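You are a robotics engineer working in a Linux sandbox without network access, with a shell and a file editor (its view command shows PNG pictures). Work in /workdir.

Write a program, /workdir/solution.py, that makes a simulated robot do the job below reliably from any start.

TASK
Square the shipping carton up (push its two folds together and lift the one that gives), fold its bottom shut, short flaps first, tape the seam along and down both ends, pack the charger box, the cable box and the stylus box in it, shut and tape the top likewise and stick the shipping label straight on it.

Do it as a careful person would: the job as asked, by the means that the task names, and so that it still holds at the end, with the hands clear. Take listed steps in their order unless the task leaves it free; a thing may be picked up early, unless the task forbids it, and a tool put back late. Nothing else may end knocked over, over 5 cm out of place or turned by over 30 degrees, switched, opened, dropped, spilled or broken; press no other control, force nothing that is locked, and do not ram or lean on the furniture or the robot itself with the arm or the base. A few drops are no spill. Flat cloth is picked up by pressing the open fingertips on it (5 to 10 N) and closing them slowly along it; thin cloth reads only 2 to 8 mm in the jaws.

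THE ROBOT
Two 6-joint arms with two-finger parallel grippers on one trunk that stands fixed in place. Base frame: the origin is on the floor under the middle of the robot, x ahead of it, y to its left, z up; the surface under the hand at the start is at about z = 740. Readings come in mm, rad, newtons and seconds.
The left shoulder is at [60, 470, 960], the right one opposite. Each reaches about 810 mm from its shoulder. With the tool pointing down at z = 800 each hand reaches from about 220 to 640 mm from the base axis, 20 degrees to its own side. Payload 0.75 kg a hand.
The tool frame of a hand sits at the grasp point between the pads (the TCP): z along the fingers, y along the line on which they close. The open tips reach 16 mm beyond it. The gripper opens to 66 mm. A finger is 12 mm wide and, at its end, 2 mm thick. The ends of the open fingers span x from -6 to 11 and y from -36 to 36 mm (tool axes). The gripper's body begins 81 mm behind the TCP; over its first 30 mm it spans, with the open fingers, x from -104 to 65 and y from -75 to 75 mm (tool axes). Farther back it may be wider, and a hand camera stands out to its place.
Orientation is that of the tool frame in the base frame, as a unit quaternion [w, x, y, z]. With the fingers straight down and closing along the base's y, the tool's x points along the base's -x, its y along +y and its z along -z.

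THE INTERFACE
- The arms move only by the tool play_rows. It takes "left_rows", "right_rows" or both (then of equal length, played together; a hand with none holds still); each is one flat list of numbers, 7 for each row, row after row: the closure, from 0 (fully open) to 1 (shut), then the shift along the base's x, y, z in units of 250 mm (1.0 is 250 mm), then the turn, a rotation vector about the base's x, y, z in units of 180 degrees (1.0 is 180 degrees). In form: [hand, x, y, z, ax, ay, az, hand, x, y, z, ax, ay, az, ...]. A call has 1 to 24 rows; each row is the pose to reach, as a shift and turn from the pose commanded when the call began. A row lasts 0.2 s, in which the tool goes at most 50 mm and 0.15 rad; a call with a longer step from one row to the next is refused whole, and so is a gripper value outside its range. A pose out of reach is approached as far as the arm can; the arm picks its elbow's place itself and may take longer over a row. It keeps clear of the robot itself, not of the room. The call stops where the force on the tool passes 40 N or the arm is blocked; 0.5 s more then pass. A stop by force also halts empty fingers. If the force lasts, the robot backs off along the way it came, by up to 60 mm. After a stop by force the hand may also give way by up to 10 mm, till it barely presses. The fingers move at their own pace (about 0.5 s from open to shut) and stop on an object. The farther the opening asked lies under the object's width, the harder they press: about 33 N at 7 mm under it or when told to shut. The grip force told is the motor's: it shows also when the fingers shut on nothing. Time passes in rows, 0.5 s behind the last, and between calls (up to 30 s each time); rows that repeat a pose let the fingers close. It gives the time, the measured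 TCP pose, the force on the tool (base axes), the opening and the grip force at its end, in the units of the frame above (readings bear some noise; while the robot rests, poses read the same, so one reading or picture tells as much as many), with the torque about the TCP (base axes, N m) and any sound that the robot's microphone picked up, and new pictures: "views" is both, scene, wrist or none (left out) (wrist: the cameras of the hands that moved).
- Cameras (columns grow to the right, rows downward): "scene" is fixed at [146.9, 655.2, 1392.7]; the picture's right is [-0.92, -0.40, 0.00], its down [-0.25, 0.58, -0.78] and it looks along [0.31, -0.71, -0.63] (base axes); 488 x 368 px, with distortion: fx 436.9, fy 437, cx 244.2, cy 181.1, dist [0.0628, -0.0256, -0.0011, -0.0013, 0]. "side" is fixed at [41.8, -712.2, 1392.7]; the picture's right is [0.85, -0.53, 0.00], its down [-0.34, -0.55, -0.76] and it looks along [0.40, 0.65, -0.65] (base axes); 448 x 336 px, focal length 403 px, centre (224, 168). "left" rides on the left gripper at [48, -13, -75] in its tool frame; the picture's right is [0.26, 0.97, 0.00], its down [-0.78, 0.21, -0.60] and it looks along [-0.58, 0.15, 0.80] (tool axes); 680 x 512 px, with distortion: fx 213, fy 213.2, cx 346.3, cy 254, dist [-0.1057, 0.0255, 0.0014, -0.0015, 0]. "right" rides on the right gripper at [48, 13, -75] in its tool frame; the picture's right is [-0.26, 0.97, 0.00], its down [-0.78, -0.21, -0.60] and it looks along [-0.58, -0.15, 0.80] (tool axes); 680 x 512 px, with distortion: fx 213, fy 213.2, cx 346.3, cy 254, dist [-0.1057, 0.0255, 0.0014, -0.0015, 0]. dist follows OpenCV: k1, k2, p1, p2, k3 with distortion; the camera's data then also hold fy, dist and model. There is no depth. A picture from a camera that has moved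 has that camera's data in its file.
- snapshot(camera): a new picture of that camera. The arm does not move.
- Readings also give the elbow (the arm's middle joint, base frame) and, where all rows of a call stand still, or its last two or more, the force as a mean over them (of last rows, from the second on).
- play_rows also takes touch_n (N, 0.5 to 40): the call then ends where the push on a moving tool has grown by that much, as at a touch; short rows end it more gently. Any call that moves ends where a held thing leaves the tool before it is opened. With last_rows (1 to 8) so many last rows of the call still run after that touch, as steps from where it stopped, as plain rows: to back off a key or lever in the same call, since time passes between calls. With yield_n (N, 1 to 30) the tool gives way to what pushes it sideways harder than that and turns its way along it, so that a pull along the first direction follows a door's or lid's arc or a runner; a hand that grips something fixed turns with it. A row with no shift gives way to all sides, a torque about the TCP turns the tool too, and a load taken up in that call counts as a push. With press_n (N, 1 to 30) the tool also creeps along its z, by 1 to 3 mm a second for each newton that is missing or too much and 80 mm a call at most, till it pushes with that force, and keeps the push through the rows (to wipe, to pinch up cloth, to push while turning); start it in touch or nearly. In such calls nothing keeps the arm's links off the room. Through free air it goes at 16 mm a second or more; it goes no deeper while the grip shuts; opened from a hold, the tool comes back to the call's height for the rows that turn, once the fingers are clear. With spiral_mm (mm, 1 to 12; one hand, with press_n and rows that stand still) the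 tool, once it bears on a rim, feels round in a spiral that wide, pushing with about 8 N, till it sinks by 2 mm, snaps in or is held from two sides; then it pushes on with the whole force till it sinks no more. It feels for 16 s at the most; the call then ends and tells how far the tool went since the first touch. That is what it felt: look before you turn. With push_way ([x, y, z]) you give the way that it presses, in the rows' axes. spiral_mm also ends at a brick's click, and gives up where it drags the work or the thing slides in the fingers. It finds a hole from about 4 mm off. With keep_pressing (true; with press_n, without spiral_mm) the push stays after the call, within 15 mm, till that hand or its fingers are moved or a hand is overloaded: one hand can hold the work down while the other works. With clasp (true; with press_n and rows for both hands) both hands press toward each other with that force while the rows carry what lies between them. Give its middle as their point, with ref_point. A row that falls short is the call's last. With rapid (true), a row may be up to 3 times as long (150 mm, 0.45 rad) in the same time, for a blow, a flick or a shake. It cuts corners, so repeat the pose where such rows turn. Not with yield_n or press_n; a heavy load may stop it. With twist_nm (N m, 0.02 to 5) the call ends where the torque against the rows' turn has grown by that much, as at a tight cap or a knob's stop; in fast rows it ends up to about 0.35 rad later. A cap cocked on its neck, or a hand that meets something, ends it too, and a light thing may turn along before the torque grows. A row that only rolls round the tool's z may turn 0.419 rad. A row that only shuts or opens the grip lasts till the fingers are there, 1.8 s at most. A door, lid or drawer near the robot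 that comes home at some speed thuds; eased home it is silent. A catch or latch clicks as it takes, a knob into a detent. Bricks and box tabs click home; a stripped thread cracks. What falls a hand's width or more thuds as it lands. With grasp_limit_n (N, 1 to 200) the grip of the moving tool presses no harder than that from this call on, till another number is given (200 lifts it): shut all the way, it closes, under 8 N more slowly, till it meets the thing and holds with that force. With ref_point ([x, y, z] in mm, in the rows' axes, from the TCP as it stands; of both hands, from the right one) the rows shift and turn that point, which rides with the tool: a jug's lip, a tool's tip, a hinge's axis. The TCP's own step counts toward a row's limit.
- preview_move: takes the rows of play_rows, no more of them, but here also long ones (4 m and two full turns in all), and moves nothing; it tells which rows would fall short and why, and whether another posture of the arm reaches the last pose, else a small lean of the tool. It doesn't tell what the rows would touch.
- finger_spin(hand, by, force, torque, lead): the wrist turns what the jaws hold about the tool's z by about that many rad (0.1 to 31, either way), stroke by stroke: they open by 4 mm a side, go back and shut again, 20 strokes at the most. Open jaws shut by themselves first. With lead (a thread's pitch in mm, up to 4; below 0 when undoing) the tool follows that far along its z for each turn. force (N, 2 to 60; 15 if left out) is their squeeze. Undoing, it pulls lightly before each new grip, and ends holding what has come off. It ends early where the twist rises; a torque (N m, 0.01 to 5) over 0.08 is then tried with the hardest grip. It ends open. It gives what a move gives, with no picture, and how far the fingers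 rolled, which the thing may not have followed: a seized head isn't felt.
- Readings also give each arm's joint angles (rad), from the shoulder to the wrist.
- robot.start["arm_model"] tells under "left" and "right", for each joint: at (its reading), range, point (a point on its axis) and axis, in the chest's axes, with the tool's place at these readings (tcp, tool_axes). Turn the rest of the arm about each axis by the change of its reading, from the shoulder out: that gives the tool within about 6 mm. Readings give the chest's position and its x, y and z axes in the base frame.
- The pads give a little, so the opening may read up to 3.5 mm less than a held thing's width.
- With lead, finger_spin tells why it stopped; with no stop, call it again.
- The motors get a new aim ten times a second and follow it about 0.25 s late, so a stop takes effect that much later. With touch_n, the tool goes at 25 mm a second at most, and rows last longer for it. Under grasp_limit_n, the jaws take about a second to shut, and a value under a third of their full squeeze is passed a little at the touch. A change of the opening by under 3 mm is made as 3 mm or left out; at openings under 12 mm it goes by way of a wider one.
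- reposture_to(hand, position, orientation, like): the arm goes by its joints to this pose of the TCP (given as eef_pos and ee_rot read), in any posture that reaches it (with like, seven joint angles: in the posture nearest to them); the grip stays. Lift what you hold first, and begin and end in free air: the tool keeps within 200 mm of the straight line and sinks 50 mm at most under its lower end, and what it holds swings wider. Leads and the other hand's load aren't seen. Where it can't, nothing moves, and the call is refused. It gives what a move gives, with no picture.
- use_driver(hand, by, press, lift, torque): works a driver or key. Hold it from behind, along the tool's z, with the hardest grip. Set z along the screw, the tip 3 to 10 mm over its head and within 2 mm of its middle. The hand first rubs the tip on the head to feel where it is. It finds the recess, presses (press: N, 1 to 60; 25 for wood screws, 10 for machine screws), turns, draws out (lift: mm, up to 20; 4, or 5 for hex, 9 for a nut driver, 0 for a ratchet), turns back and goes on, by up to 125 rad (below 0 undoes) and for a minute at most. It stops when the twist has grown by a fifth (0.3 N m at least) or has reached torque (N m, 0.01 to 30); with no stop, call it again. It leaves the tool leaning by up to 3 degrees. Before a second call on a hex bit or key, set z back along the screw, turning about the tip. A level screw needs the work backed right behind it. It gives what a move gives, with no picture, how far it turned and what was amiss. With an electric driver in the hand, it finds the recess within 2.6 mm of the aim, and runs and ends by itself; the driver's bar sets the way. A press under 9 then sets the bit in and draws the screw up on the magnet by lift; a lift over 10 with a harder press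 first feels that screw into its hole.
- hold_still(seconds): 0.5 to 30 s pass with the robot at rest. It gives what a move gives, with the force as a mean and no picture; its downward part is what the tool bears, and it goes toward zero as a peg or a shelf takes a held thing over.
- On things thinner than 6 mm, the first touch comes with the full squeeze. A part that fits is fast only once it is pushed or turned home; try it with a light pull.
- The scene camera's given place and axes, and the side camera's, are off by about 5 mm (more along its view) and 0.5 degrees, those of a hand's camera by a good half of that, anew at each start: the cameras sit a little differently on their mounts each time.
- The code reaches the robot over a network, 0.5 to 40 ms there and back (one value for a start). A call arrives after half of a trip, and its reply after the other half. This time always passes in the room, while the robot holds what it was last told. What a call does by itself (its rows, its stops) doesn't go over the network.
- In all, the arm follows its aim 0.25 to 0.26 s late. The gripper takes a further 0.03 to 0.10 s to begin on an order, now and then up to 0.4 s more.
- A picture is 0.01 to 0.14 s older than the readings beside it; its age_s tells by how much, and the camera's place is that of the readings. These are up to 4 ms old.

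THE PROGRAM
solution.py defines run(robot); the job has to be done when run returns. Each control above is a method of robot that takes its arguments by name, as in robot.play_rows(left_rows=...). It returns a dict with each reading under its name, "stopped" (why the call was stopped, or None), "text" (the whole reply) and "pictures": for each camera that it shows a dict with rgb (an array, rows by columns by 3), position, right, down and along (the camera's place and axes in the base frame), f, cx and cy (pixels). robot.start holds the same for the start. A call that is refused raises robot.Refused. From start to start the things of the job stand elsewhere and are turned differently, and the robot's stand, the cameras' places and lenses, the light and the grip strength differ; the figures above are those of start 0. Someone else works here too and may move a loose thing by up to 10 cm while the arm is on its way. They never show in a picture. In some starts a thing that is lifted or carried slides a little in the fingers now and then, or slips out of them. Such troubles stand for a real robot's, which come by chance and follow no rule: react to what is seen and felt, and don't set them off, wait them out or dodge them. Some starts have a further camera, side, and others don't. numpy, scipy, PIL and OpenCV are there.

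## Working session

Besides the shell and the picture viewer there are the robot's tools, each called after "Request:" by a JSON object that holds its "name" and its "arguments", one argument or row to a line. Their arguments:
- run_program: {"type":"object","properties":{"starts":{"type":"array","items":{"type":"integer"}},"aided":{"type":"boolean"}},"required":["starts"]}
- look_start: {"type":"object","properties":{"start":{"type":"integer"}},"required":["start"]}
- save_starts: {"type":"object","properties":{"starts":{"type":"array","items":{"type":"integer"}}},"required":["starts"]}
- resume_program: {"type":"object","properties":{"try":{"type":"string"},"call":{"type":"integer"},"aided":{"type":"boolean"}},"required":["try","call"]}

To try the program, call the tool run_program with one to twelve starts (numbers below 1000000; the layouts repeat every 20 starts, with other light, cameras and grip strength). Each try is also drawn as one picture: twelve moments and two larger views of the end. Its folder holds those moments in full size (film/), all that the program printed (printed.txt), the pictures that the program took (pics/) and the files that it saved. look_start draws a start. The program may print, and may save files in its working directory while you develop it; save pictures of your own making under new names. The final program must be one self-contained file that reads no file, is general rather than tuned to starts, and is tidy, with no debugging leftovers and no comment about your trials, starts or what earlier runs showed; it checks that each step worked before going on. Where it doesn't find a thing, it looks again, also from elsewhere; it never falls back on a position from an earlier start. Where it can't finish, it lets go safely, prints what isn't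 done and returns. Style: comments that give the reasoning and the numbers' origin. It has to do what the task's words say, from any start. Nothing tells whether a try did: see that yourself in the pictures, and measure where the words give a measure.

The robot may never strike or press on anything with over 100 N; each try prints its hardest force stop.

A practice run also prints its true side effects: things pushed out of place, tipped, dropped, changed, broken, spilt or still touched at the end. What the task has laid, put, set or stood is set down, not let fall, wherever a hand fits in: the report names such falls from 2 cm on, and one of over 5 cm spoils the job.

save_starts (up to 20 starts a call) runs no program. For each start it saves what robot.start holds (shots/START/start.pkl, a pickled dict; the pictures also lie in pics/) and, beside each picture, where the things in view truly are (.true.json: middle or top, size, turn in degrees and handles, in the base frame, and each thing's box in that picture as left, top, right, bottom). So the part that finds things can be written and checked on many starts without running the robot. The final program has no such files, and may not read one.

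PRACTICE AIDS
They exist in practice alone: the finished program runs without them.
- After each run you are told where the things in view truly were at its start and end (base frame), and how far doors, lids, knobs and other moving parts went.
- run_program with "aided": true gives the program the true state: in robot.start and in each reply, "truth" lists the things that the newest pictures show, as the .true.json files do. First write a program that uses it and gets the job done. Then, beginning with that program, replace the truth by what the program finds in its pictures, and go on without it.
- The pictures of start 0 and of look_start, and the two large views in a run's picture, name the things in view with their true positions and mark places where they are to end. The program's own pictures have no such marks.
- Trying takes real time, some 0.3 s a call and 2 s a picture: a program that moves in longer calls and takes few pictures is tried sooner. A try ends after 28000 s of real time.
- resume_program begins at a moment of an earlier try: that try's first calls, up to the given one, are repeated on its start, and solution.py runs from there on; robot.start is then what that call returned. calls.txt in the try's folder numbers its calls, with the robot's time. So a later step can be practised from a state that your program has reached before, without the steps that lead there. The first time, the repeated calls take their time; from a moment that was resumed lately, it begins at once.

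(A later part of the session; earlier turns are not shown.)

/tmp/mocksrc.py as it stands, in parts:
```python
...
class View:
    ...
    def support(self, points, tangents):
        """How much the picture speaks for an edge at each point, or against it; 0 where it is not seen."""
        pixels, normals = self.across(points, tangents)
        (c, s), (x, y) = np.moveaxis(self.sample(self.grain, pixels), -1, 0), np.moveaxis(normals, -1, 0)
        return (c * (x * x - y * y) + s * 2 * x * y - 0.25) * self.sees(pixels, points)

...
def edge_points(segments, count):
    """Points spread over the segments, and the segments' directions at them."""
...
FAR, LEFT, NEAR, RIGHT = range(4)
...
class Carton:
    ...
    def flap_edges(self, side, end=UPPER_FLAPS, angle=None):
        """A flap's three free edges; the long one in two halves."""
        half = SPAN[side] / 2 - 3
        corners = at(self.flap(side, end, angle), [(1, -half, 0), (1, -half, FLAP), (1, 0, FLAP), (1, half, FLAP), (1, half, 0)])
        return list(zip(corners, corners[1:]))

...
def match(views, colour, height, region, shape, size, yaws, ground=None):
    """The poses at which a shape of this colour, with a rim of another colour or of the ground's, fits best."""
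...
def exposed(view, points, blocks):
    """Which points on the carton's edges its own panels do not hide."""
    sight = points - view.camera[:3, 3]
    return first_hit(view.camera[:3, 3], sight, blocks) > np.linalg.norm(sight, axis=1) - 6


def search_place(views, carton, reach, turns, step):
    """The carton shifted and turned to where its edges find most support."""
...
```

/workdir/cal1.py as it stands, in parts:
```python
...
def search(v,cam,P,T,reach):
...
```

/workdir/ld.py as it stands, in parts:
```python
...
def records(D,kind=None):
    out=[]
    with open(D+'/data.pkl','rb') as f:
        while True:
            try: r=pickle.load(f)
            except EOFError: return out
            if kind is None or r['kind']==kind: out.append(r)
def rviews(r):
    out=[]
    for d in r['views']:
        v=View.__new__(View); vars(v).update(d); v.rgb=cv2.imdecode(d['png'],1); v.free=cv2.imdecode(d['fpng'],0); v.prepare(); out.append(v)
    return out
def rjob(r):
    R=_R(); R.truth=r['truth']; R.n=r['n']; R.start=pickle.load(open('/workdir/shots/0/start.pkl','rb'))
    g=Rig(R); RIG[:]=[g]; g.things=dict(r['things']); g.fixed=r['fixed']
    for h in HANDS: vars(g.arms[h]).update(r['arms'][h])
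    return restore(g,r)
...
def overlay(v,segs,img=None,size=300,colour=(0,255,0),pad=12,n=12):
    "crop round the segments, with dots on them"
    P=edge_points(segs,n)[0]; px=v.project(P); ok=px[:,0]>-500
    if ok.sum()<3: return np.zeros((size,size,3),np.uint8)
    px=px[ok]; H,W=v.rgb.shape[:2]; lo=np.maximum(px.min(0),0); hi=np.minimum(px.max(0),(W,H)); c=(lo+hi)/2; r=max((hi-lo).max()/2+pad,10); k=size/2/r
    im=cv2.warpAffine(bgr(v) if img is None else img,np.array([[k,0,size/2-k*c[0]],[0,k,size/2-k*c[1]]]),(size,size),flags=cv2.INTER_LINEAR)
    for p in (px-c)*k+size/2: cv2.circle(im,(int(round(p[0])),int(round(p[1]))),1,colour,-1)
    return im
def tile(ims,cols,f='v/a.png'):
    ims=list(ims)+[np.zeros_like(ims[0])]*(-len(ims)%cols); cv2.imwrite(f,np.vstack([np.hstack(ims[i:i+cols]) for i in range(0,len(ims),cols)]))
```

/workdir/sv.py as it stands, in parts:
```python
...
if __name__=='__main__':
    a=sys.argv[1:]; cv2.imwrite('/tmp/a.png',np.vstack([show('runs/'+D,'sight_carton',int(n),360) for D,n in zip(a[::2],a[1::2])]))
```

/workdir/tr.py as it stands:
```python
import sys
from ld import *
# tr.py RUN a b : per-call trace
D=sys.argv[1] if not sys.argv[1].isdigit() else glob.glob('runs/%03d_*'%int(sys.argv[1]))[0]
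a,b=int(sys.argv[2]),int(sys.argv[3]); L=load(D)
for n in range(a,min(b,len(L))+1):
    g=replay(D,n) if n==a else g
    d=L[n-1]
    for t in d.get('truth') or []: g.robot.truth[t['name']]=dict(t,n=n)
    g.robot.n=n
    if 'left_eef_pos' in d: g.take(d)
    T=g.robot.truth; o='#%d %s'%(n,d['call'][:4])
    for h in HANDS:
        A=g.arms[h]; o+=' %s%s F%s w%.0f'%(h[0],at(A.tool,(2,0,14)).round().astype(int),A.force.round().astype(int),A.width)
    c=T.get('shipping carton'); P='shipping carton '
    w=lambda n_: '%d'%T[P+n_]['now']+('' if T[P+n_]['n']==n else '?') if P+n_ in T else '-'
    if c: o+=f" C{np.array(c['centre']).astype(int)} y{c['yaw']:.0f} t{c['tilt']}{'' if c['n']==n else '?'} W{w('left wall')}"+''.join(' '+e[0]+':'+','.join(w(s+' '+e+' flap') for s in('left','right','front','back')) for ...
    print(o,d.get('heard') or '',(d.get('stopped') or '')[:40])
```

```bash
cd /workdir; ./ot runs/100_*; cat /tmp/mk.out | cut -c1-160; awk '/== 7/,0' runs/100_start47/out.txt | grep -v "share" | cut -c1-200 | head -60
```

```text
#### runs/100_start39
[4 gaps [-165..165] n34] [4 gaps [65..165] n12] [4 gaps [-165..-65] n11] [4 gaps [-165..-65] n11] [4 gaps []..[] n0] [9 gaps [-145..155] n31] [9 gaps [65..155] n11] [9 gaps [-165..-65] n11] [9 gaps [-145..-65] n9] [9 gaps []..[] n0] 
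#### runs/100_start45
3:  #245 STOP stopped in row 1 (right hand): the held thing left the tool; the commanded pose is now the measured one
[4 gaps [-165..165] n34] [4 gaps [45..165] n14] [4 gaps [-165..-45] n13] [4 gaps [-165..-45] n13] [4 gaps []..[] n0] 8:  #756 STOP stopped in row 1 (right hand): the held thing left the tool; the commanded pose is now the measured one
[9 gaps [-145..145] n30] [9 gaps [65..145] n10] [9 gaps [-165..-65] n11] [9 gaps [-145..-65] n9] [9 gaps []..[] n0] 
#### runs/100_start47
3:  #252 STOP stopped in row 1 (right hand): the held thing left the tool; the commanded pose is now the measured one
3:  #269 STOP stopped in row 1 (right hand): the held thing left the tool; the commanded pose is now the measured one
[4 gaps [-165..165] n34] [4 gaps [45..165] n14] [4 gaps [-165..165] n18] [4 gaps [-165..-45] n13] [4 gaps []..[] n0] 7:  #596 STOP stopped in row 3 (right hand): the force on the tool passed its limit at 40 N (the readings are from after the stop); the commanded pose is now the measured on
7: #755 TROUBLE Failed('no hand can bring the charger box') pack:1608
7: #772 TROUBLE Failed('no hand can bring the charger box') pack:1608
7: #787 TROUBLE Failed('no hand can bring the charger box') pack:1608
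7: #802 TROUBLE Failed('no hand can bring the charger box') pack:1608
7: #817 TROUBLE Failed('no hand can bring the charger box') pack:1608
7: #832 TROUBLE Failed('no hand can bring the charger box') pack:1608
7: #847 TROUBLE Failed('no hand can bring the charger box') pack:1608

#### runs/100_start48
3:  #254 STOP stopped in row 1 (right hand): the held thing left the tool; the commanded pose is now the measured one
[4 gaps [-165..165] n34] [4 gaps [65..165] n12] [4 gaps [-165..-65] n11] [4 gaps [-165..-65] n11] [4 gaps []..[] n0] 8:  #689 STOP stopped in row 1 (right hand): the held thing left the tool; the commanded pose is now the measured one
[9 gaps [-145..155] n31] [9 gaps [65..145] n10] [9 gaps [-165..-65] n11] [9 gaps [-145..-65] n9] [9 gaps []..[] n0] 
#### runs/100_start51
3:  #253 STOP stopped in row 1 (right hand): the held thing left the tool; the commanded pose is now the measured one
[4 gaps [-165..165] n34] [4 gaps [45..165] n14] [4 gaps [-165..165] n15] [4 gaps [-165..-45] n13] [4 gaps []..[] n0] 8:  #721 STOP stopped in row 1 (right hand): the held thing left the tool; the commanded pose is now the measured one
8:  #754 STOP stopped in row 1 (right hand): the held thing left the tool; the commanded pose is now the measured one
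[9 gaps [-145..145] n30] [9 gaps [65..145] n10] [9 gaps [-145..165] n14] [9 gaps [-145..-65] n9] [9 gaps []..[] n0] 
#### runs/100_start53
[4 gaps [-165..165] n34] [4 gaps [45..165] n14] [4 gaps [-165..165] n18] [4 gaps [-165..-45] n13] 4:  #402 STOP stopped in row 9 (right hand): the held thing left the tool; the commanded pose is now the measured one
4: #402 TROUBLE Failed('a move was stopped (stopped in row 9 (right hand): the held thing left the tool; the commanded pose is now the measured one)') tape:2331 lay_strip:22
[4 gaps [-165..-45] n13] [4 gaps [-165..-125] n5] [4 gaps []..[] n0] [4 gaps []..[] n0] [9 gaps [-145..145] n30] [9 gaps [-145..145] n13] [9 gaps [65..145] n10] [9 gaps [-145..165] n15] [9 gaps [-145..-65] n9] [9 gaps []..[] n0] 
#### runs/100_start55
[4 gaps [-165..165] n34] [4 gaps [45..165] n14] [4 gaps [-165..165] n15] [4 gaps [-165..-45] n13] [4 gaps []..[] n0] 8:  #734 STOP stopped in row 1 (right hand): the held thing left the tool; the commanded pose is now the measured one
8:  #765 STOP stopped in row 1 (right hand): the held thing left the tool; the commanded pose is now the measured one
[9 gaps [-145..145] n30] [9 gaps [45..145] n12] [9 gaps [-165..165] n17] [9 gaps [-145..-45] n11] [9 gaps []..[] n0] 10:  #1027 STOP stopped in row 4 (right hand): the force on the tool passed its limit at 44 N (the readings are from after the stop); the commanded pose is now the measured o
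10: #1027 TROUBLE Failed('a move was stopped (stopped in row 4 (right hand): the force on the tool passed its limit at 44 N (the readings are from after the stop); the comman

0 10s ok ["standing it up 8 right ['stand_up:1797', 'robot']"]
1 14s ok ["squaring the carton 6 left ['clear_away:1578', 'put_aside:1569', 'carry:1525', 'robot']", "standing it up 8 right ['stand_up:1797', 'robot']"]
2 21s ok ["standing it up 8 right ['stand_up:1797', 'robot']"]
3 13s ok []
4 17s ok ["squaring the carton 7 left ['clear_away:1578', 'put_aside:1569', 'carry:1525', 'robot']", "standing it up 8 right ['stand_up:1797', 'robot']"]
5 22s ok []
6 18s ok []
7 18s ok ["standing it up 7 right ['stand_up:1797', 'robot']"]
8 66s ok ["standing it up 8 right ['stand_up:1797', 'robot']", "packing 6 left ['pack:1604', 'put_aside:1569', 'carry:1533', 'robot']"]
9 24s ok ["standing it up 8 right ['stand_up:1797', 'robot']"]
10 19s ok []
11 21s ok ["squaring the carton 1 left ['square:2575', 'open_up:1776', 'robot']", "packing 5 right ['pack:1604', 'carry:1525', 'robot']", "labelling 6 left ['st
12 19s ok []
13 13s ok []
14 20s ok ["standing it up 8 right ['stand_up:1797', 'robot']", "packing 3 right ['pack:1604', 'carry:1525', 'robot']"]
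15 23s ok ["standing it up 8 right ['stand_up:1797', 'robot']", "labelling 3 left ['stick_label:2434', 'lay_label:2420', 'robot']"]
16 15s ok []
17 75s ok ["standing it up 5 right ['stand_up:1796', 'robot']"]
18 12s ok []
19 12s ok ["standing it up 8 right ['stand_up:1797', 'robot']", "packing 8 right ['pack:1604', 'carry:1525', 'robot']"]
== 7 packing
#569 sight_carton [ 385. -208.  792.] y12 err [   1    4    0    0    0 -179] skew 1 (3) [-22   2 -20  10] ([-22   8 -24   0])
   carry left stylus box (10, 1) 0 merits 15 15 [280.   0.]
#573 sight_box err 2 -4 -0.5 (160, 32, 22)
#575 sight_box err 2 -2 -0.3 (160, 32, 22)
#588 sight_carton [ 386. -208.  792.] y12 err [   1    5    0    0    0 -179] skew 1 (3) [-21 105 -20  10] ([-22   8 -24   0])
   carry right stylus box (0, 1) 0 merits 14 6 [ 360. -213.]
  #591 SLID shipping carton [310.0, -231.0, 792.0] 101.0 -> [314.0, -216.0, 792.0] 108.0 since 590
  #592 SLID shipping carton [314.0, -216.0, 792.0] 108.0 -> [297.0, -173.0, 794.0] 125.0 since 591
#593 sight_box err 2 -3 0.2 (160, 32, 22)
  #596 STOP stopped in row 3 (right hand): the force on the tool passed its limit at 40 N (the readings are from after the stop); the commanded pose is now the measured one
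#597 sight_box err 3 9 8.2 (160, 32, 22)
   inside stylus box 180.0
#620 find_box err -4 -1 -0.4 (160, 32, 22)
#625 sight_carton [ 359. -132.  792.] y27 err [   0    3    0    0    0 -178] skew 1 (3) [-21  33 -20  10] ([-22   8 -22  10])
   carry left stylus box (30, -1) 25 merits 12 13 [300.  40.]
#629 sight_box err -3 -1 0.5 (160, 32, 22)
#634 sight_box err 1 -2 -0.5 (160, 32, 22)
#650 sight_carton [ 358. -133.  792.] y27 err [   0    3    0    0    0 -179] skew 2 (3) [-20  33 -20   8] ([-22   8 -22  32])
   carry right stylus box (20, -1) 0 merits 12 4 [ 335. -145.]
#655 sight_box err -4 3 -0.2 (160, 32, 22)
#658 sight_box err -5 4 -0.6 (160, 32, 22)
  #663 SLID shipping carton [291.0, -173.0, 792.0] 116.0 -> [303.0, -184.0, 792.0] 117.0 since 662
   inside stylus box 6048.0
#671 find_box err -6 0 3.8 (160, 32, 22)
#676 sight_carton [ 370. -142.  792.] y28 err [   1    5    0    0    0 -178] skew 2 (3) [-20  37 -21   9] ([-22   8 -22  35])
   carry right cable box (-20, 1) 25 merits 6 5 [ 393. -130.]
#680 sight_box err 1 2 -0.4 (96, 45, 24)
#685 sight_box err -1 3 -0.7 (96, 45, 24)
   inside cable box 3888.0
#697 find_box err 7 0 12.5 (96, 45, 24)
#702 sight_carton [ 370. -142.  792.] y28 err [   0    4    0    0    0 -178] skew 2 (3) [-20  37 -18   9] ([-22   8 -22  35])
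   approach left 26 of 64 gap 27 [0.9 0.6 1.6 0.1 1.5 0.1]
  #707 SLID charger box [260.0, 178.0, 758.0] -136.0 -> [282.0, 144.0, 758.0] -135.0 since 706
#709 sight_box err -0 -3 -0.4 (80, 52, 36)
#714 sight_carton [ 371. -142.  792.] y27 err [   1    4    0    0    0 -179] skew 2 (3) [-21  37 -21   9] ([-22   8 -22  35])
   approach right 16 of 64 gap 27 [ 1.1  0.9  1.1  0.4  0.7 -0.6]
  #722 SLID charger box [282.0, 144.0, 758.0] -135.0 -> [282.0, 105.0, 758.0] -136.0 since 721
#724 sight_box err -1 -2 1.4 (80, 52, 36)
#730 sight_carton [ 370. -142.  792.] y27 err [   0    5    0    0    0 -178] skew 2 (3) [-20  37 -22   9] ([-22   8 -22  35])
   approach left 13 of 64 gap 20 [ 1.1  0.5  1.7 -0.2  1.1  0.5]
  #736 SLID charger box [282.0, 105.0, 758.0] -136.0 -> [302.0, 71.0, 758.0] -136.0 since 735
#738 sight_box err -2 -2 0.3 (80, 52, 36)
#743 sight_carton [ 370. -143.  792.] y27 err [   0    4    0    0    0 -179] skew 2 (3) [-20  37 -20   8] ([-22   8 -22  35])
   approach left 5 of 64 gap 19 [ 1.1  0.4  1.7 -0.3  0.9 -0.2]
  #748 SLID charger box [302.0, 71.0, 758.0] -136.0 -> [301.0, 34.0, 758.0] -136.0 since 747
#750 sight_box err -2 -1 0.7 (80, 52, 36)
#755 sight_carton [ 370. -143.  792.] y27 err [   0    4    0    0    0 -178] skew 2 (3) [-19  37 -18   9] ([-22   8 -22  35])
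Trouble with packing: no hand can bring the charger box.
#755 TROUBLE Failed('no hand can bring the charger box') work_at:2621 pack:1608
#755  l[295  35 842] e[-2 -2  2] F[ 1 -2 -7] w66 r[ 366 -396 1063] e[-1 -2 -1] F[0 0 6] w66 C [ 303 -184  792] y117 t90 wall 87?,87 b:90?,90,90,90 t:7,35,-21,-22
#768 sight_carton [ 371. -143.  792.] y27 err [   0    3    0    0    0 -179] skew 2 (3) [-20  36 -20  10] ([-22   8 -22  35])
#772 sight_carton [ 371. -143.  792.] y27 err [   0    3    0    0    0 -179] skew 2 (3) [-20  36 -20  10] ([-22   8 -22  35])
Trouble with packing: no hand can bring the charger box.
#772 TROUBLE Failed('no hand can bring the charger box') work_at:2621 pack:1608
#772  l[ 365  107 1067] e[-2 -1  2] F[-6  5 -1] w66 r[ 366 -396 1063] e[-1 -2 -2] F[ 0 -1  5] w66 C [ 303 -184  792] y117 t90 wall 87,87 b:90,90,90?,90? t:7,35,-21,-22
#783 sight_carton [ 371. -143.  792.] y27 err [   1    4    0    0    0 -179] skew 2 (3) [-20  36 -20  10] ([-22   8 -22  35])
#787 sight_carton [ 371. -143.  792.] y27 err [   0    4    0    0    0 -179] skew 2 (3) [-20  36 -20  10] ([-22   8 -22  35])
Trouble with packing: no hand can bring the charger box.
#787 TROUBLE Failed('no hand can bring the charger box') work_at:2621 pack:1608
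```

```bash
cd /workdir && awk '/== 10/,0' runs/100_start55/out.txt | cut -c1-260 | head -40; cat src/85_label.py; cat > /tmp/sf.py <<'E'
import sys; sys.path.insert(0,'/workdir')
from ld import *
r=[r for r in records('runs/100_start47','sight_carton') if r['n']==588][0]
job=rjob(r); V=rviews(r)[-4:]; carton=search_place(V,job.carton,36,range(-12,13,3),6); side=LEFT
angles=np.arange(-80,111,2.5)
points,tangents=edge_points([e for a in angles for e in carton.flap_edges(side,angle=a)],6)
blocks=carton.blocks()[:4]+carton.blocks()[4:8:2]
for v in V:
    s=(v.support(points,tangents)*exposed(v,points,blocks)).reshape(len(angles),-1).sum(1); print(v.name,s[28:40].round(),s[-8:].round())
tile([overlay(v,carton.flap_edges(side,angle=8)+carton.flap_edges(side,angle=105),size=400,pad=60) for v in V],4,'/tmp/a.png')
E
python3 /tmp/sf.py
```

```text
== 10 labelling
   carton share 0.76
#996 sight_carton [ 369. -220.  792.] y9 err [-4 -1  0  0  0  0] skew 1 (1) [90 90 90 90] ([90 92 90 92])
   stuck label share 0.18
   label share 0.86
#1000 sight_label err -1 -1 0.1
   label way (0, 20, 90)
   label share 0.84
#1006 sight_label err -7 -2 -0.5
   held label [ 2.4  0.9 -0.2 34.8 -0.2] share 0.88
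#1018 sight_held_label 
#1023 laid e [6. 0. 0.] label [-29.   1.  11.] yaw -180.0 tilt 5 [-1. 22.] [ 373. -218.]
   approach right 3 of 4 gap 79 [0.4 0.1 2.1 0.5 0.9 1.5]
  #1027 STOP stopped in row 4 (right hand): the force on the tool passed its limit at 44 N (the readings are from after the stop); the commanded pose is now the measured one
Trouble with labelling: a move was stopped (stopped in row 4 (right hand): the force on the tool passed its limit at 44 N (the readings are from after the stop); the commanded pose is now the measured one).
#1027 TROUBLE Failed('a move was stopped (stopped in row 4 (right hand): the force on the tool passed its limit at 44 N (the readings are from after the stop); the commanded pose is now the measured one)') work_at:2621 stick_label:2434 lay_label:2425 press_on:
#1027  l[ 330 -169  865] e[0 1 0] F[1 1 2] w0 r[ 343 -268  862] e[0 0 0] F[ 1 -2  8] w44 C [ 450 -203  792] y-80 t90 wall 89,89 b:89?,89?,90?,90? t:91,91,90,90
   carton share 0.78
#1043 sight_carton [ 367. -214.  792.] y8 err [-4 -2  0  0  0  0] skew 1 (1) [90 90 90 90] ([90 91 90 92])
   carton share 0.76
#1049 sight_carton [ 367. -214.  792.] y8 err [-4 -1  0  0  0  0] skew 1 (1) [90 90 90 90] ([90 91 90 92])
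   stuck label share 0.95
   approach right 0 of 4 gap 97 [ 0.3  0.1  2.2  0.7  0.9 -1.8]
#1056 pressed e [ 1.  2. 28.] label [-28.   3.   1.] yaw -180.0 tilt 0 [-1.  0.] [ 373. -208.]
   carton share 0.77
#1062 sight_carton [ 370. -209.  792.] y7 err [-4 -1  0  0  0  0] skew 1 (1) [90 90 90 90] ([90 91 90 92])
   stuck label share 0.96
   label (array([-27.9,   3.3]), np.float64(0.7076850245872208))
   cpu 4 t 1803 saved at 1062
== 11 clearing the hands
   cpu 0 t 1810 saved at 1064


# ------------------------------------------------------------------ the label
# Its frame: origin in its middle, x along its length from the end that overhangs the feeder.

LABEL = (114.0, 76.0)
PINCH = 15 - LABEL[0] / 2
LABEL_PLACE = -34           # on the near flap, as the leaflet shows it, and 5 mm inside the carton's edge
# The pinch's way down: mm along the seam and over the top, and degrees steeper. Hanging, the label's far end
# is 75 mm ahead of the fingers and 60 mm below; lying, it is 99 mm ahead.
LAYING = ((20, 100, 0), (20, 75, 0), (22, 55, 0), (30, 40, 0), (38, 25, 2), (42, 14, 6))


def over_carton(job, y, z):
    return job.carton.frame @ shift(LABEL_PLACE, y, TOP + z) @ turn(EZ, -90)


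def label_runs(job, heading, dip, roll_, slide=np.eye(4)):
    """The left hand's ways: in at the overhanging end and off the feeder; and down on the near flap and out."""
    hand = tipped((0, 0, 0), heading, dip, roll_, (2, 0, 14))
    back = unit(hand[:3, 2] * (1, 1, 0))
    taking = [job.label @ pose(p) @ hand for p in (PINCH * EX - 35 * back, PINCH * EX, (PINCH - 25, 0, 35), (PINCH - 25, 0, 130))]
    laying = [over_carton(job, y, z) @ inv(slide) @ turn(EY, steeper + 20 - dip) @ hand for y, z, steeper in LAYING]
    return taking, laying + [moved(laying[-1], job.carton.frame[:3, :3] @ d) for d in ((0, 58, 0), (0, 78, 56))]


def label_way(job):
    """The pinch (heading, dip, roll) that suits both ends, and the joint angles at which each of them begins.
    The flatter the fingers, the less they bend the label; near the robot's platform they have to be steep."""
    best = (-np.inf, None)
    for way in itertools.product((0, -15, 15, -30), (20, 30, 42, 54), (90, -90)):
        rated = [job.rig.rate("left", run, ("label", "carton", "flaps"), enough=6) for run in label_runs(job, *way)]
        if min(room for _, _, room in rated) > -3:
            (merit, take, _), (merit_, lay, _) = rated
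            best = max(best, (merit + merit_ - 0.5 * way[1] - 0.1 * abs(way[0]) - np.abs(take - lay).sum(), (way, take, lay)),
                       key=lambda b: b[0])
    if best[1] is None:
        raise Failed("the left hand does not get at the label")
    return best[1]


def fetch_label(job):
    """Pinch the overhanging end, draw the label off and bring it over the carton; gives the pinch."""
    rig, left = job.rig, job.rig.arms["left"]
    park(rig, "right")
    rig.grip({"left": 20}, grasp_limit_n=FIRM)
    for _ in range(4):
        sight_label(job)
        planned, (way, take, lay) = job.label, label_way(job); print('   label way', way)
        rig.travel("left", take)
        rig.settle("left")
        # Seen from so flat an angle its place is good to a centimetre only: enough to tell that it is still there.
        sight_label(job, False)
        if gap(planned, job.label)[0] < 20:
            break
    else:
        raise Failed("the label does not lie still")
    job.put_label(planned)
    taking, _ = label_runs(job, *way)
    rig.move({"left": taking[1]}, 40)
    rig.settle("left")
    rig.grip({"left": 0})
    rig.move({"left": taking[2:]}, 60)
    del rig.things["label"]
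    left.load = np.c_[at(inv(taking[1]) @ job.label, [(PINCH + 45, 0, -30)]), 55]
    rig.travel("left", lay)
    rig.settle("left")
    left.load = NO_LOAD
    return way


def press_on(job, points):
    """The right hand's open fingertips press on these points of the carton's top, and stay on the last one.
    An overlap of 8 mm makes about 10 N."""
    rig = job.rig
    runs = [[job.carton.frame @ tipped((x, y, TOP + z), 90, dip, roll_) for x, y in points for z in (30, -8, 30)][:-1]
            for dip in (60, 70) for roll_ in (0, 180)]
    rig.grip({"right": 44})
    rig.move({"right": runs[rig.approach("right", runs, ("carton", "flaps"))][1:]}, 60)


def lay_label(job):
    """Lay it along the near flap, the drooping end first. Its glue holds on to the lower finger,
    so the right hand pins it while that is drawn out."""
    rig, way = job.rig, fetch_label(job)
    _, laying = label_runs(job, *way, sight_held_label(job))
    rig.move({"left": laying[1]}, 40)
    rig.settle("left")
    rig.move({"left": laying[2:6]}, 40); watch_label(job, 'laid')
    press_on(job, [(LABEL_PLACE, -35)]); watch_label(job, 'pinned')
    rig.grip({"left": 8})
    rig.move({"left": laying[6:]}, 30); watch_label(job, 'off')
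    park(rig, "left")
    lift_off(job, "right")


def stick_label(job):
    if (label := sight_stuck_label(job)) is None:
        lay_label(job)
        if (label := sight_stuck_label(job)) is None:
            raise Failed("the label is not on the carton")
    press_on(job, sorted(at(label, [(x, 0, 0) for x in (-45, -15, 15, 45)])[:, :2].tolist(), key=lambda p: p[1])); watch_label(job, 'pressed')
    lift_off(job, "right")
    label = sight_stuck_label(job)
    print('   label', None if label is None else (label[:2, 3], wrap(yaw_of(label), 90)))
    if label is None or abs(wrap(yaw_of(label), 90)) > 6:
        raise Failed("the label is not straight")
left [0. 0. 0. 0. 0. 0. 0. 0. 0. 0. 0. 0.] [0. 0. 0. 0. 0. 0. 0. 0.]
right [-3. -1.  1.  2.  3.  3.  1. -1. -3. -4. -4. -4.] [2. 3. 4. 5. 7. 8. 8. 7.]
scene [-0. -0. -0. -0.  0.  0.  1.  1.  1.  1.  0. -0.] [0. 1. 1. 1. 1. 0. 0. 2.]
side [-2. -1. -1. -0.  1.  1.  2.  2.  1.  1.  0. -1.] [-2. -2. -2. -2. -2. -2. -2. -1.]
```

View /tmp/a.png

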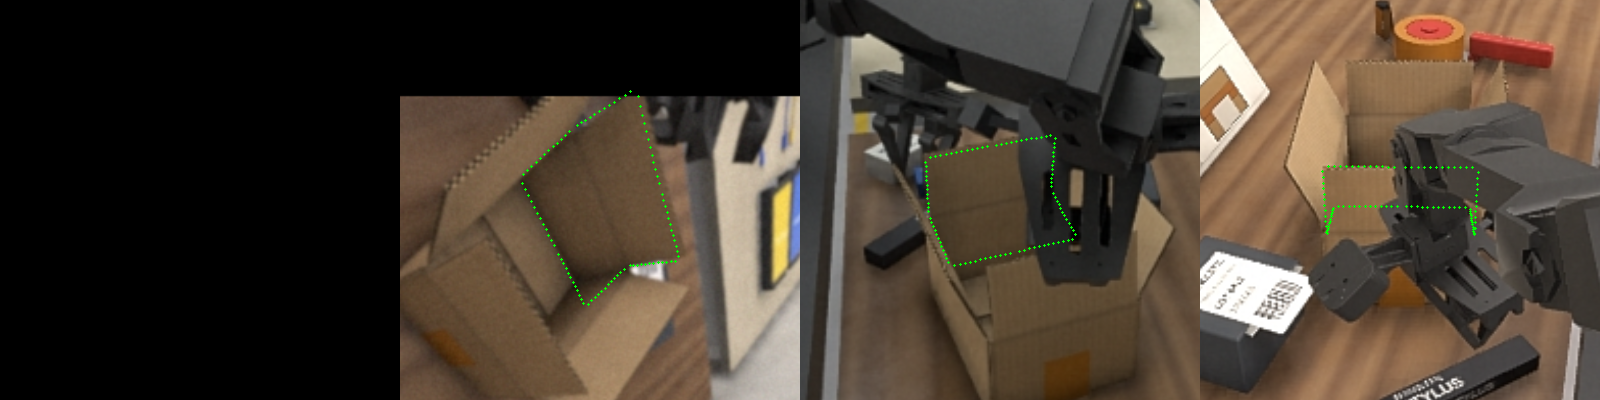

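```bash
cd /workdir && python3 - <<'E'
import re,glob
for D in sorted(glob.glob('runs/09[1-4]*')+glob.glob('runs/100*')):
    step=None
    for l in open(D+'/out.txt'):
        if l.startswith('=='): step=l.split()[1]
        m=re.match(r'#(\d+) sight_carton .*skew (\S+) \((\S+)\) \[(.*?)\] \(\[(.*?)\]\)',l)
        if m:
            a=[int(x) for x in m[4].split()]; b=[int(x) for x in m[5].split()]
            if 'err' in l and re.search(r'-?1[78]\d\]',l.split('skew')[0]): b=[b[2],b[3],b[0],b[1]]
            bad=[k for k in range(4) if abs(a[k]-b[k])>20 and not (k%2 and min(b[0],b[2])>35)]
            if bad: print(D[5:],step,m[1],a,b)
E
python3 tr.py runs/100_start55 1020 1030 | cut -c1-150; python3 sv.py 2>&1 | tail -1; cat sv.py; ls runs/100_start55/pics | tail -30 | tr '\n' ' '
```

```text
093_start26 8 713 [-19, 111, -22, 57] [-21, 156, -24, 56]
100_start47 7 588 [-21, 105, -20, 10] [-24, 0, -22, 8]
100_start47 7 625 [-21, 33, -20, 10] [-22, 10, -22, 8]
#1020 play l[ 330 -202  921] F[ 2 -3  2] w0 r[ 341 -334 1055] F[-2 -1  4] w50 C[ 448 -204  792] y-80 t90 W89 b:89?,89?,90?,90? t:91,91,90,90  
#1021 play l[ 329 -203  916] F[ 1 -4  2] w0 r[ 340 -334 1055] F[-1  1  4] w50 C[ 448 -204  792] y-80 t90 W89 b:89?,89?,90?,90? t:91,91,90,90  
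#1022 play l[ 328 -203  920] F[ 2 -4  2] w0 r[ 340 -334 1055] F[-2  0  3] w50 C[ 448 -204  792] y-80 t90 W89 b:89?,89?,90?,90? t:91,91,90,90  
#1023 play l[ 333 -181  859] F[-6 13  5] w0 r[ 340 -335 1054] F[-2  0  2] w50 C[ 448 -203  792] y-80 t90 W89 b:89?,89?,90?,90? t:91,91,90,90  
#1024 play l[ 333 -181  859] F[-6 13  6] w0 r[ 340 -335 1054] F[-4 -1 -1] w44 C[ 448 -203  792] y-80 t90 W89 b:89?,89?,90?,90? t:91,91,90,90  
#1025 play l[ 333 -182  859] F[-5 12  5] w0 r[ 343 -265  884] F[ 2 -1  5] w44 C[ 449 -203  792] y-80 t90 W89 b:89?,89?,90?,90? t:91,91,90,90  
#1026 play l[ 333 -182  859] F[-4 11  5] w0 r[ 341 -263  875] F[2 1 6] w44 C[ 449 -204  792] y-80 t90 W89 b:89?,89?,90?,90? t:91,91,90,90  
#1027 play l[ 334 -181  859] F[1 1 2] w0 r[ 342 -261  850] F[ 1 -2  8] w44 C[ 450 -203  792] y-80 t90 W89 b:89?,89?,90?,90? t:91,91,90,90  stopped in 
#1028 snap l[ 334 -181  859] F[1 1 2] w0 r[ 342 -261  850] F[ 1 -2  8] w44 C[ 450 -203  792] y-80 t90 W89 b:89?,89?,90?,90? t:91,91,90,90  
#1029 play l[ 333 -182  859] F[ 0 -1  1] w0 r[ 344 -261  850] F[3 0 2] w58 C[ 449 -205  792] y-81 t90 W89 b:89?,89?,90?,90? t:91,91,90,90  
#1030 play l[ 333 -182  859] F[0 0 1] w0 r[ 342 -279  899] F[ 0  0 -8] w58 C[ 449 -205  792] y-80 t90 W89 b:89?,89?,90?,90? t:91,91,90,90  
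ValueError: need at least one array to concatenate
import sys
from ld import *
# sv.py RUN kind n [size] : the views of a record, cropped round the carton, with the fitted model
def show(D,kind,n,size=400,dots=True):
    r=min(records(D,kind),key=lambda r:abs(r['n']-n)); job=rjob(r); V=rviews(r)[-4:]; ims=[]
    for v in V:
        p=v.project(at(job.carton.frame,list(itertools.product((-110,110),(-150,150),(-60,90))))); lo=np.maximum(p.min(0),0).astype(int); hi=np.minimum(p.max(0),v.rgb.shape[1::-1]).astype(int)
        if (hi-lo).min()<20: continue
        im=bgr(v); im[v.free==0]=im[v.free==0]//2+np.uint8([60,0,0]); s=size/(hi-lo).max(); im=cv2.resize(im[lo[1]:hi[1],lo[0]:hi[0]],None,fx=s,fy=s,interpolation=cv2.INTER_CUBIC)
        if dots:
            P,_=edge_points(job.carton.edges(),7)
            for q in (v.project(P[exposed(v,P,job.carton.blocks())])-lo+.5)*s: cv2.circle(im,tuple(map(int,q)),1,(0,255,0),-1)
        o=np.zeros((size,size,3),np.uint8); o[:im.shape[0],:im.shape[1]]=im[:size,:size]; ims.append(o)
    return np.hstack(ims+[np.zeros((size,size,3),np.uint8)]*(4-len(ims)))
if __name__=='__main__':
    a=sys.argv[1:]; cv2.imwrite('/tmp/a.png',np.vstack([show('runs/'+D,'sight_carton',int(n),360) for D,n in zip(a[::2],a[1::2])]))
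942_right.json 942_right.png 943_scene.json 943_scene.png 944_side.json 944_side.png 958_left.json 958_left.png 959_right.json 959_right.png 960_scene.json 960_scene.png 961_side.json 961_side.png 968_right.json 968_right.png 973_right.json 973_right.png 984_right.json 984_right.png 986_left.json 986_left.png 987_right.json 987_right.png 988_scene.json 988_scene.png 989_side.json 989_side.png 998_right.json 998_right.png 
```

```bash
cd /workdir && grep -h "pinned e\|pressed e" runs/09[2-4]*/out.txt runs/100*/out.txt | cut -c1-60 | paste - - ; python3 tr.py runs/100_start55 1049 1058 | cut -c1-150; awk '/== 0/,/== 1/' runs/100_start55/out.txt | cut -c1-200; cat src/40_calibrate.py
```

```text
#980 pinned e [ 0. -1. -0.] label [-35.   0.  11.] yaw -181.	#994 pressed e [ 0. -3. -0.] label [-34.   2.   1.] yaw -181
#943 pinned e [ 2. -3.  1.] label [-34.  -1.  11.] yaw -179.	#960 pressed e [-1.  2. 27.] label [-34.   0.   0.] yaw -180
#1011 pinned e [ 1. -2.  3.] label [-32.  -1.  13.] yaw -180	#1027 pressed e [-0.  1. 27.] label [-33.   2.   1.] yaw -18
#976 pinned e [ 4.  0. -0.] label [-31.   0.  11.] yaw -179.	#993 pressed e [ 1. -1. -1.] label [-30.   3.   1.] yaw -179
#1038 pinned e [ 6. -2.  8.] label [-33.  -3.  15.] yaw -183	#1054 pressed e [ 3. -1.  1.] label [-32.  -0.   0.] yaw -18
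#1103 pinned e [ 2. -1.  0.] label [-34.  -2.  11.] yaw -181	#1119 pressed e [ 1. -0. 29.] label [-34.   0.   1.] yaw -18
#1866 pinned e [ 2. -2. -1.] label [31.  3. 11.] yaw 0.0 til	#1883 pressed e [ 2.  1. 26.] label [31.  1.  0.] yaw 1.0 ti
#981 pinned e [ 2.  0. -1.] label [-32.   1.  13.] yaw -183.	#996 pressed e [ 1. -2. -1.] label [-31.   2.   1.] yaw -183
#1031 pinned e [4. 1. 0.] label [-30.   1.  12.] yaw -180.0 	#1048 pressed e [ 0.  0. 27.] label [-30.   3.   1.] yaw -18
#1789 pinned e [ 3. -0.  1.] label [-32.   1.  12.] yaw -179	#1808 pressed e [ 1.  2. 29.] label [-32.   3.   1.] yaw -18
#954 pinned e [ 4. -0.  5.] label [-32.   1.  14.] yaw -179.	#971 pressed e [ 1. -3. -0.] label [-32.   4.   1.] yaw -179
#1018 pinned e [2. 0. 0.] label [-39.  14.  12.] yaw -176.0 	#1036 pressed e [ 1.  2. 27.] label [-39.  15.   0.] yaw -17
#1188 pinned e [ 2. -1.  1.] label [-33.   0.  12.] yaw -181	#1205 pressed e [ 1.  2. 26.] label [-32.   2.   1.] yaw -18
#996 pinned e [3. 1. 0.] label [-34.   0.  11.] yaw -183.0 t	#1010 pressed e [-0. -4. -5.] label [-34.   1.   0.] yaw -18
#1029 pinned e [0. 2. 0.] label [-35.   3.  12.] yaw -182.0 	#1046 pressed e [-0. -3. -2.] label [-34.   5.   1.] yaw -18
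#950 pinned e [ 3. -2.  5.] label [-32.  -2.  14.] yaw -182.	#967 pressed e [-1. -5.  0.] label [-32.   1.   0.] yaw -181
#999 pinned e [ 2.  0. -2.] label [-31.  -2.   9.] yaw -179.	#1018 pressed e [ 1.  2. 27.] label [-31.   0.   1.] yaw -18
#1172 pinned e [ 1. -2. -1.] label [-36.   2.  10.] yaw -180	#1191 pressed e [ 1.  2. 26.] label [-35.   4.   1.] yaw -18
#1056 pressed e [ 1.  2. 28.] label [-28.   3.   1.] yaw -18	
#1049 snap l[ 365   27 1081] F[  9 -10   3] w14 r[ 361 -455 1054] F[10 -6  3] w58 C[ 446 -200  792] y-81 t90 W89 b:89?,89?,90?,90? t:91,91,90,90  
#1050 play l[ 364   27 1081] F[  8 -10   4] w14 r[ 361 -453 1054] F[ 6 -4 -2] w44 C[ 446 -200  792] y-81 t90 W89 b:89?,89?,90?,90? t:91,91,90,90  
#1051 play l[ 364   28 1081] F[ 8 -9  3] w14 r[ 344 -257  875] F[1 0 4] w44 C[ 446 -200  792] y-81 t90 W89 b:89?,89?,90?,90? t:91,91,90,90  
#1052 play l[ 364   28 1081] F[ 7 -8  2] w14 r[ 346 -261  876] F[1 0 3] w44 C[ 446 -200  792] y-81 t90 W89 b:89?,89?,90?,90? t:91,91,90,90  
#1053 play l[ 364   28 1081] F[ 6 -8  2] w14 r[ 344 -258  876] F[3 0 4] w44 C[ 446 -200  792] y-81 t90 W89 b:89?,89?,90?,90? t:91,91,90,90  
#1054 play l[ 364   28 1082] F[ 5 -7  2] w14 r[ 345 -259  877] F[3 0 3] w44 C[ 446 -200  792] y-81 t90 W89 b:89?,89?,90?,90? t:91,91,90,90  
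#1055 play l[ 364   29 1082] F[ 4 -6  1] w14 r[ 338 -199  861] F[3 1 6] w44 C[ 447 -199  792] y-82 t90 W89 b:89?,89?,90?,90? t:91,91,90,90  
#1056 play l[ 364   29 1083] F[ 4 -4  0] w14 r[ 334 -166  852] F[-4 -8 21] w45 C[ 449 -196  792] y-82 t90 W89 b:89?,89?,90?,90? t:91,91,90,90  
#1057 play l[ 364   29 1083] F[ 4 -5  0] w14 r[ 333 -169  931] F[ 0  1 -8] w44 C[ 449 -196  792] y-82 t90 W89 b:89?,89?,90?,90? t:91,91,90,90  
#1058 play l[ 364   29 1083] F[ 3 -3  0] w14 r[ 365 -453 1057] F[ 1  0 -8] w44 C[ 449 -196  792] y-82 t90 W89 b:89?,89?,90?,90? t:91,91,90,90  
== 0 finding the things
14 [2.  3.3 2.5 2.  3.6 1.2 1.1 1.6 1.2 2.1 1.3 4.9 2.2 2.1]
   fixed scene [ 3.3  5.5 -1.5 -0.7  0.2  0.1]
   fixed side [ 0.8 -1.2 -0.5  0.3 -0.  -0.1]
   label share 0.76
   gun share 0.78
#65 seek_gun err -5 -2 0.1
   stylus box share 0.52
   cable box share 0.75
   charger box share 0.87
#65 survey front 177 left 345 err -3 -2 -0.2 | err -5 -2 0.1 | err -3 -1 -0.1 | err 0 -4 1.3 | err -1 -1 -0.4 | err -4 -2 -0.4
   cpu 17 t 153 saved at 65
== 1 squaring the carton


# ---------------------------------------------------------------- calibration
# The flat carton is the pattern. Its frame: origin on the table under its middle, x toward the top
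# flaps, y toward the left fold. It is 370 x 254 mm; the long flaps reach to 127, the short to 123.

def flat_outline():
    """The flat carton's upper edges, the card to their left; the first ten make the outline."""
    def top(x, y):
        return x, y, 12.5 if y < 35 else 11.5 - 0.03 * (y - 38)
    outline = [(127, -182, 127, 32), (123, 38, 123, 182), (53, -182, 127, -182), (123, 182, 53, 182)]
    slots = [(127, 32, 53, 32), (53, 38, 123, 38)]
    folds = [(-48, -185, 48, -185), (48, 185, -48, 185)]

    def mirrored(lines):
        return lines + [(-c, d, -a, b) for a, b, c, d in lines]
    return [(top(a, b), top(c, d)) for a, b, c, d in mirrored(outline) + folds + mirrored(slots)]


def card_image(view):
    """Card is brighter than the wood, and yellower."""
    return view.log @ np.float32((-1, 2, 0))


def slopes(view, image, blur):
    smooth = cv2.GaussianBlur(image, (0, 0), blur)
    return np.dstack([cv2.Sobel(smooth, cv2.CV_32F, *d) / 8 * view.free for d in ((1, 0), (0, 1))])


def find_flat(view, x=(230, 600), y=(-480, -60), yaw=(-40, 50)):
    """The flat carton's pose that fits the view best, roughly."""
    slope = slopes(view, card_image(view), 3.5)
    points, tangents = edge_points(flat_outline()[:10], 5)
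    spots = np.dstack(np.meshgrid(np.arange(*x, 8), np.arange(*y, 8), TABLE)[:3]).reshape(-1, 1, 3)
    best = (-np.inf, None)
    for angle in np.arange(*yaw, 3):
        turned = turn(EZ, angle)
        pixels, normals = view.across(spots + at(turned, points), at(turned, tangents))
        score = np.clip(-(view.sample(slope, pixels) * normals).sum(2), -0.01, 0.025).sum(1)
        best = max(best, (score.max(), pose(spots[score.argmax(), 0]) @ turned), key=lambda b: b[0])
    return best[1]


def locate_camera(view, flat, degrees, mm=30):
    """The camera's pose over the flat carton and its covariance; None if the edges do not fit."""
    points, tangents = edge_points(flat_outline(), 14)
    points, tangents = at(flat, points), tangents @ flat[:3, :3].T
    image = card_image(view)
    slope = slopes(view, image, 2.5)
    shown = view.sees(view.project(points), points)[:140:2]

    def score(d):
        pixels, normals = view.across(points[:140:2], tangents[:140:2], nudged(view.camera, d))
        return np.clip(-(view.sample(slope, pixels) * normals).sum(1), 0, 0.03) @ shown

    steps = np.radians(np.arange(-degrees, degrees + 0.1, min(degrees / 3, 1.5)))
    d = max((vec(0, 0, 0, *w) for w in itertools.product(steps, repeat=3)), key=score)
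    for reach in (12, 10, 7, 5, 3, 2.5)[2 * (degrees < 2):]:
        pixels, normals, good, seen = view.edges(image, points, tangents, reach, nudged(view.camera, d))
        good[140:] &= reach <= 5
        if good.sum() < 40:
            return None

        def misfit(d):
            off = ((view.project(points, nudged(view.camera, d)) - pixels) * normals).sum(1)[good]
            # Stray edges count less than by their square; a shift of the camera by mm counts as one pixel.
            return np.r_[off / (1 + (3 * off / reach) ** 2) ** 0.25, d[:3] / mm]

        fit = optimize.least_squares(misfit, d, x_scale=[1] * 3 + [0.005] * 3)
        d = fit.x
    if (np.abs(fit.fun) < 0.65).sum() < 0.65 * seen.sum():
        return None
    return inv(flat) @ nudged(view.camera, d), np.linalg.inv(fit.jac.T @ fit.jac)


# How large each error may be, from the task sheet: joints (rad), foot, camera place (mm) and axes.
ERROR_SIZE = np.r_[np.radians([0.5, 0.5, 0.5, 3, 3, 3]), 4, 4, 4, 2.5, 2.5, 2.5, np.radians([0.3] * 3)]


def adjust(rig, sightings, flat):
    """Fit the arms' errors and the carton's pose to the sightings; gives that pose and their misfits."""
    noise = np.diag(np.r_[[0.7] * 3, [0.002] * 3] ** 2)
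    weights = [np.linalg.inv(np.linalg.cholesky(spread + noise)) for _, _, spread in sightings]

    def misfit(x):
        errors = dict(zip(HANDS, x[3:].reshape(2, -1) * ERROR_SIZE))
        return np.concatenate([weight @ offset(placed_camera(view, rig.arms[view.name], errors[view.name]),
                                               flat_pose(*x[:3]) @ seen)
                               for (view, seen, _), weight in zip(sightings, weights)] + [x[3:]])

    start = np.concatenate([flat[:2, 3], [yaw_of(flat)]] + [rig.arms[hand].error / ERROR_SIZE for hand in HANDS])
    fit = optimize.least_squares(misfit, start, loss="soft_l1", f_scale=2.5)
    for hand, error in zip(HANDS, fit.x[3:].reshape(2, -1) * ERROR_SIZE):
        rig.arms[hand].error = error
    return flat_pose(*fit.x[:3]), np.linalg.norm(fit.fun[:6 * len(sightings)].reshape(-1, 6), axis=1)


def park(rig, hand):
    """High up on the hand's own side, out of the other's way."""
    rig.travel(hand, vec(0.35, -0.35, 1.75, 0, 1.65, 0.35))


def calibrate(rig):
    """Look at the flat carton from many postures. Gives its pose and the views."""
    views, sightings, flat = [], [], None
    rig.travel("right", aim((330, -270, 1090), (0.1, 0, -1), EY))
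    park(rig, "left")
    for hand in ("right", "left"):
        arm = rig.arms[hand]
        if flat is None:
            flat = find_flat(look(rig, hand))
        choice = viewpoints(rig, hand, flat[:3, 3], (220, 420), (0, 60), 1500)
        visited, count = [], 0
        while count < 7 and len(visited) < 14 and choice:
            # Postures that differ most tell the joints' errors apart best.
            q = max(choice, key=lambda q: min((np.linalg.norm((q - v) * (2, 2, 2, 1, 1, 0.5)) for v in visited),
                                              default=-np.abs(q - arm.q).sum()))
            visited.append(q)
            rig.travel(hand, q)
            views.append(look(rig, hand))
            views[-1].shade(rig.things["robot"])
            sighting = locate_camera(views[-1], flat, 3 if count >= 2 else 9)
            if sighting is not None:
                count += 1
                sightings.append((views[-1],) + sighting)
                flat, misfits = adjust(rig, sightings, flat)
        park(rig, hand)
        if count < 4:
            raise Failed("the flat carton does not show clearly")
    print(len(views), np.round(misfits, 1))
    for name in rig.fixed:
        views.append(look(rig, name))
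        views[-1].shade(rig.things["robot"])
        sighting = locate_camera(views[-1], flat, 1.5, 2)
        print('   fixed',name,None if sighting is None else offset(rig.fixed[name],flat @ sighting[0])*(1,1,1,57,57,57))
        if sighting is not None:
            views[-1].camera = rig.fixed[name] = flat @ sighting[0]
    for view in views[:-len(rig.fixed)]:
        view.camera = placed_camera(view, rig.arms[view.name])
    return flat, views
```

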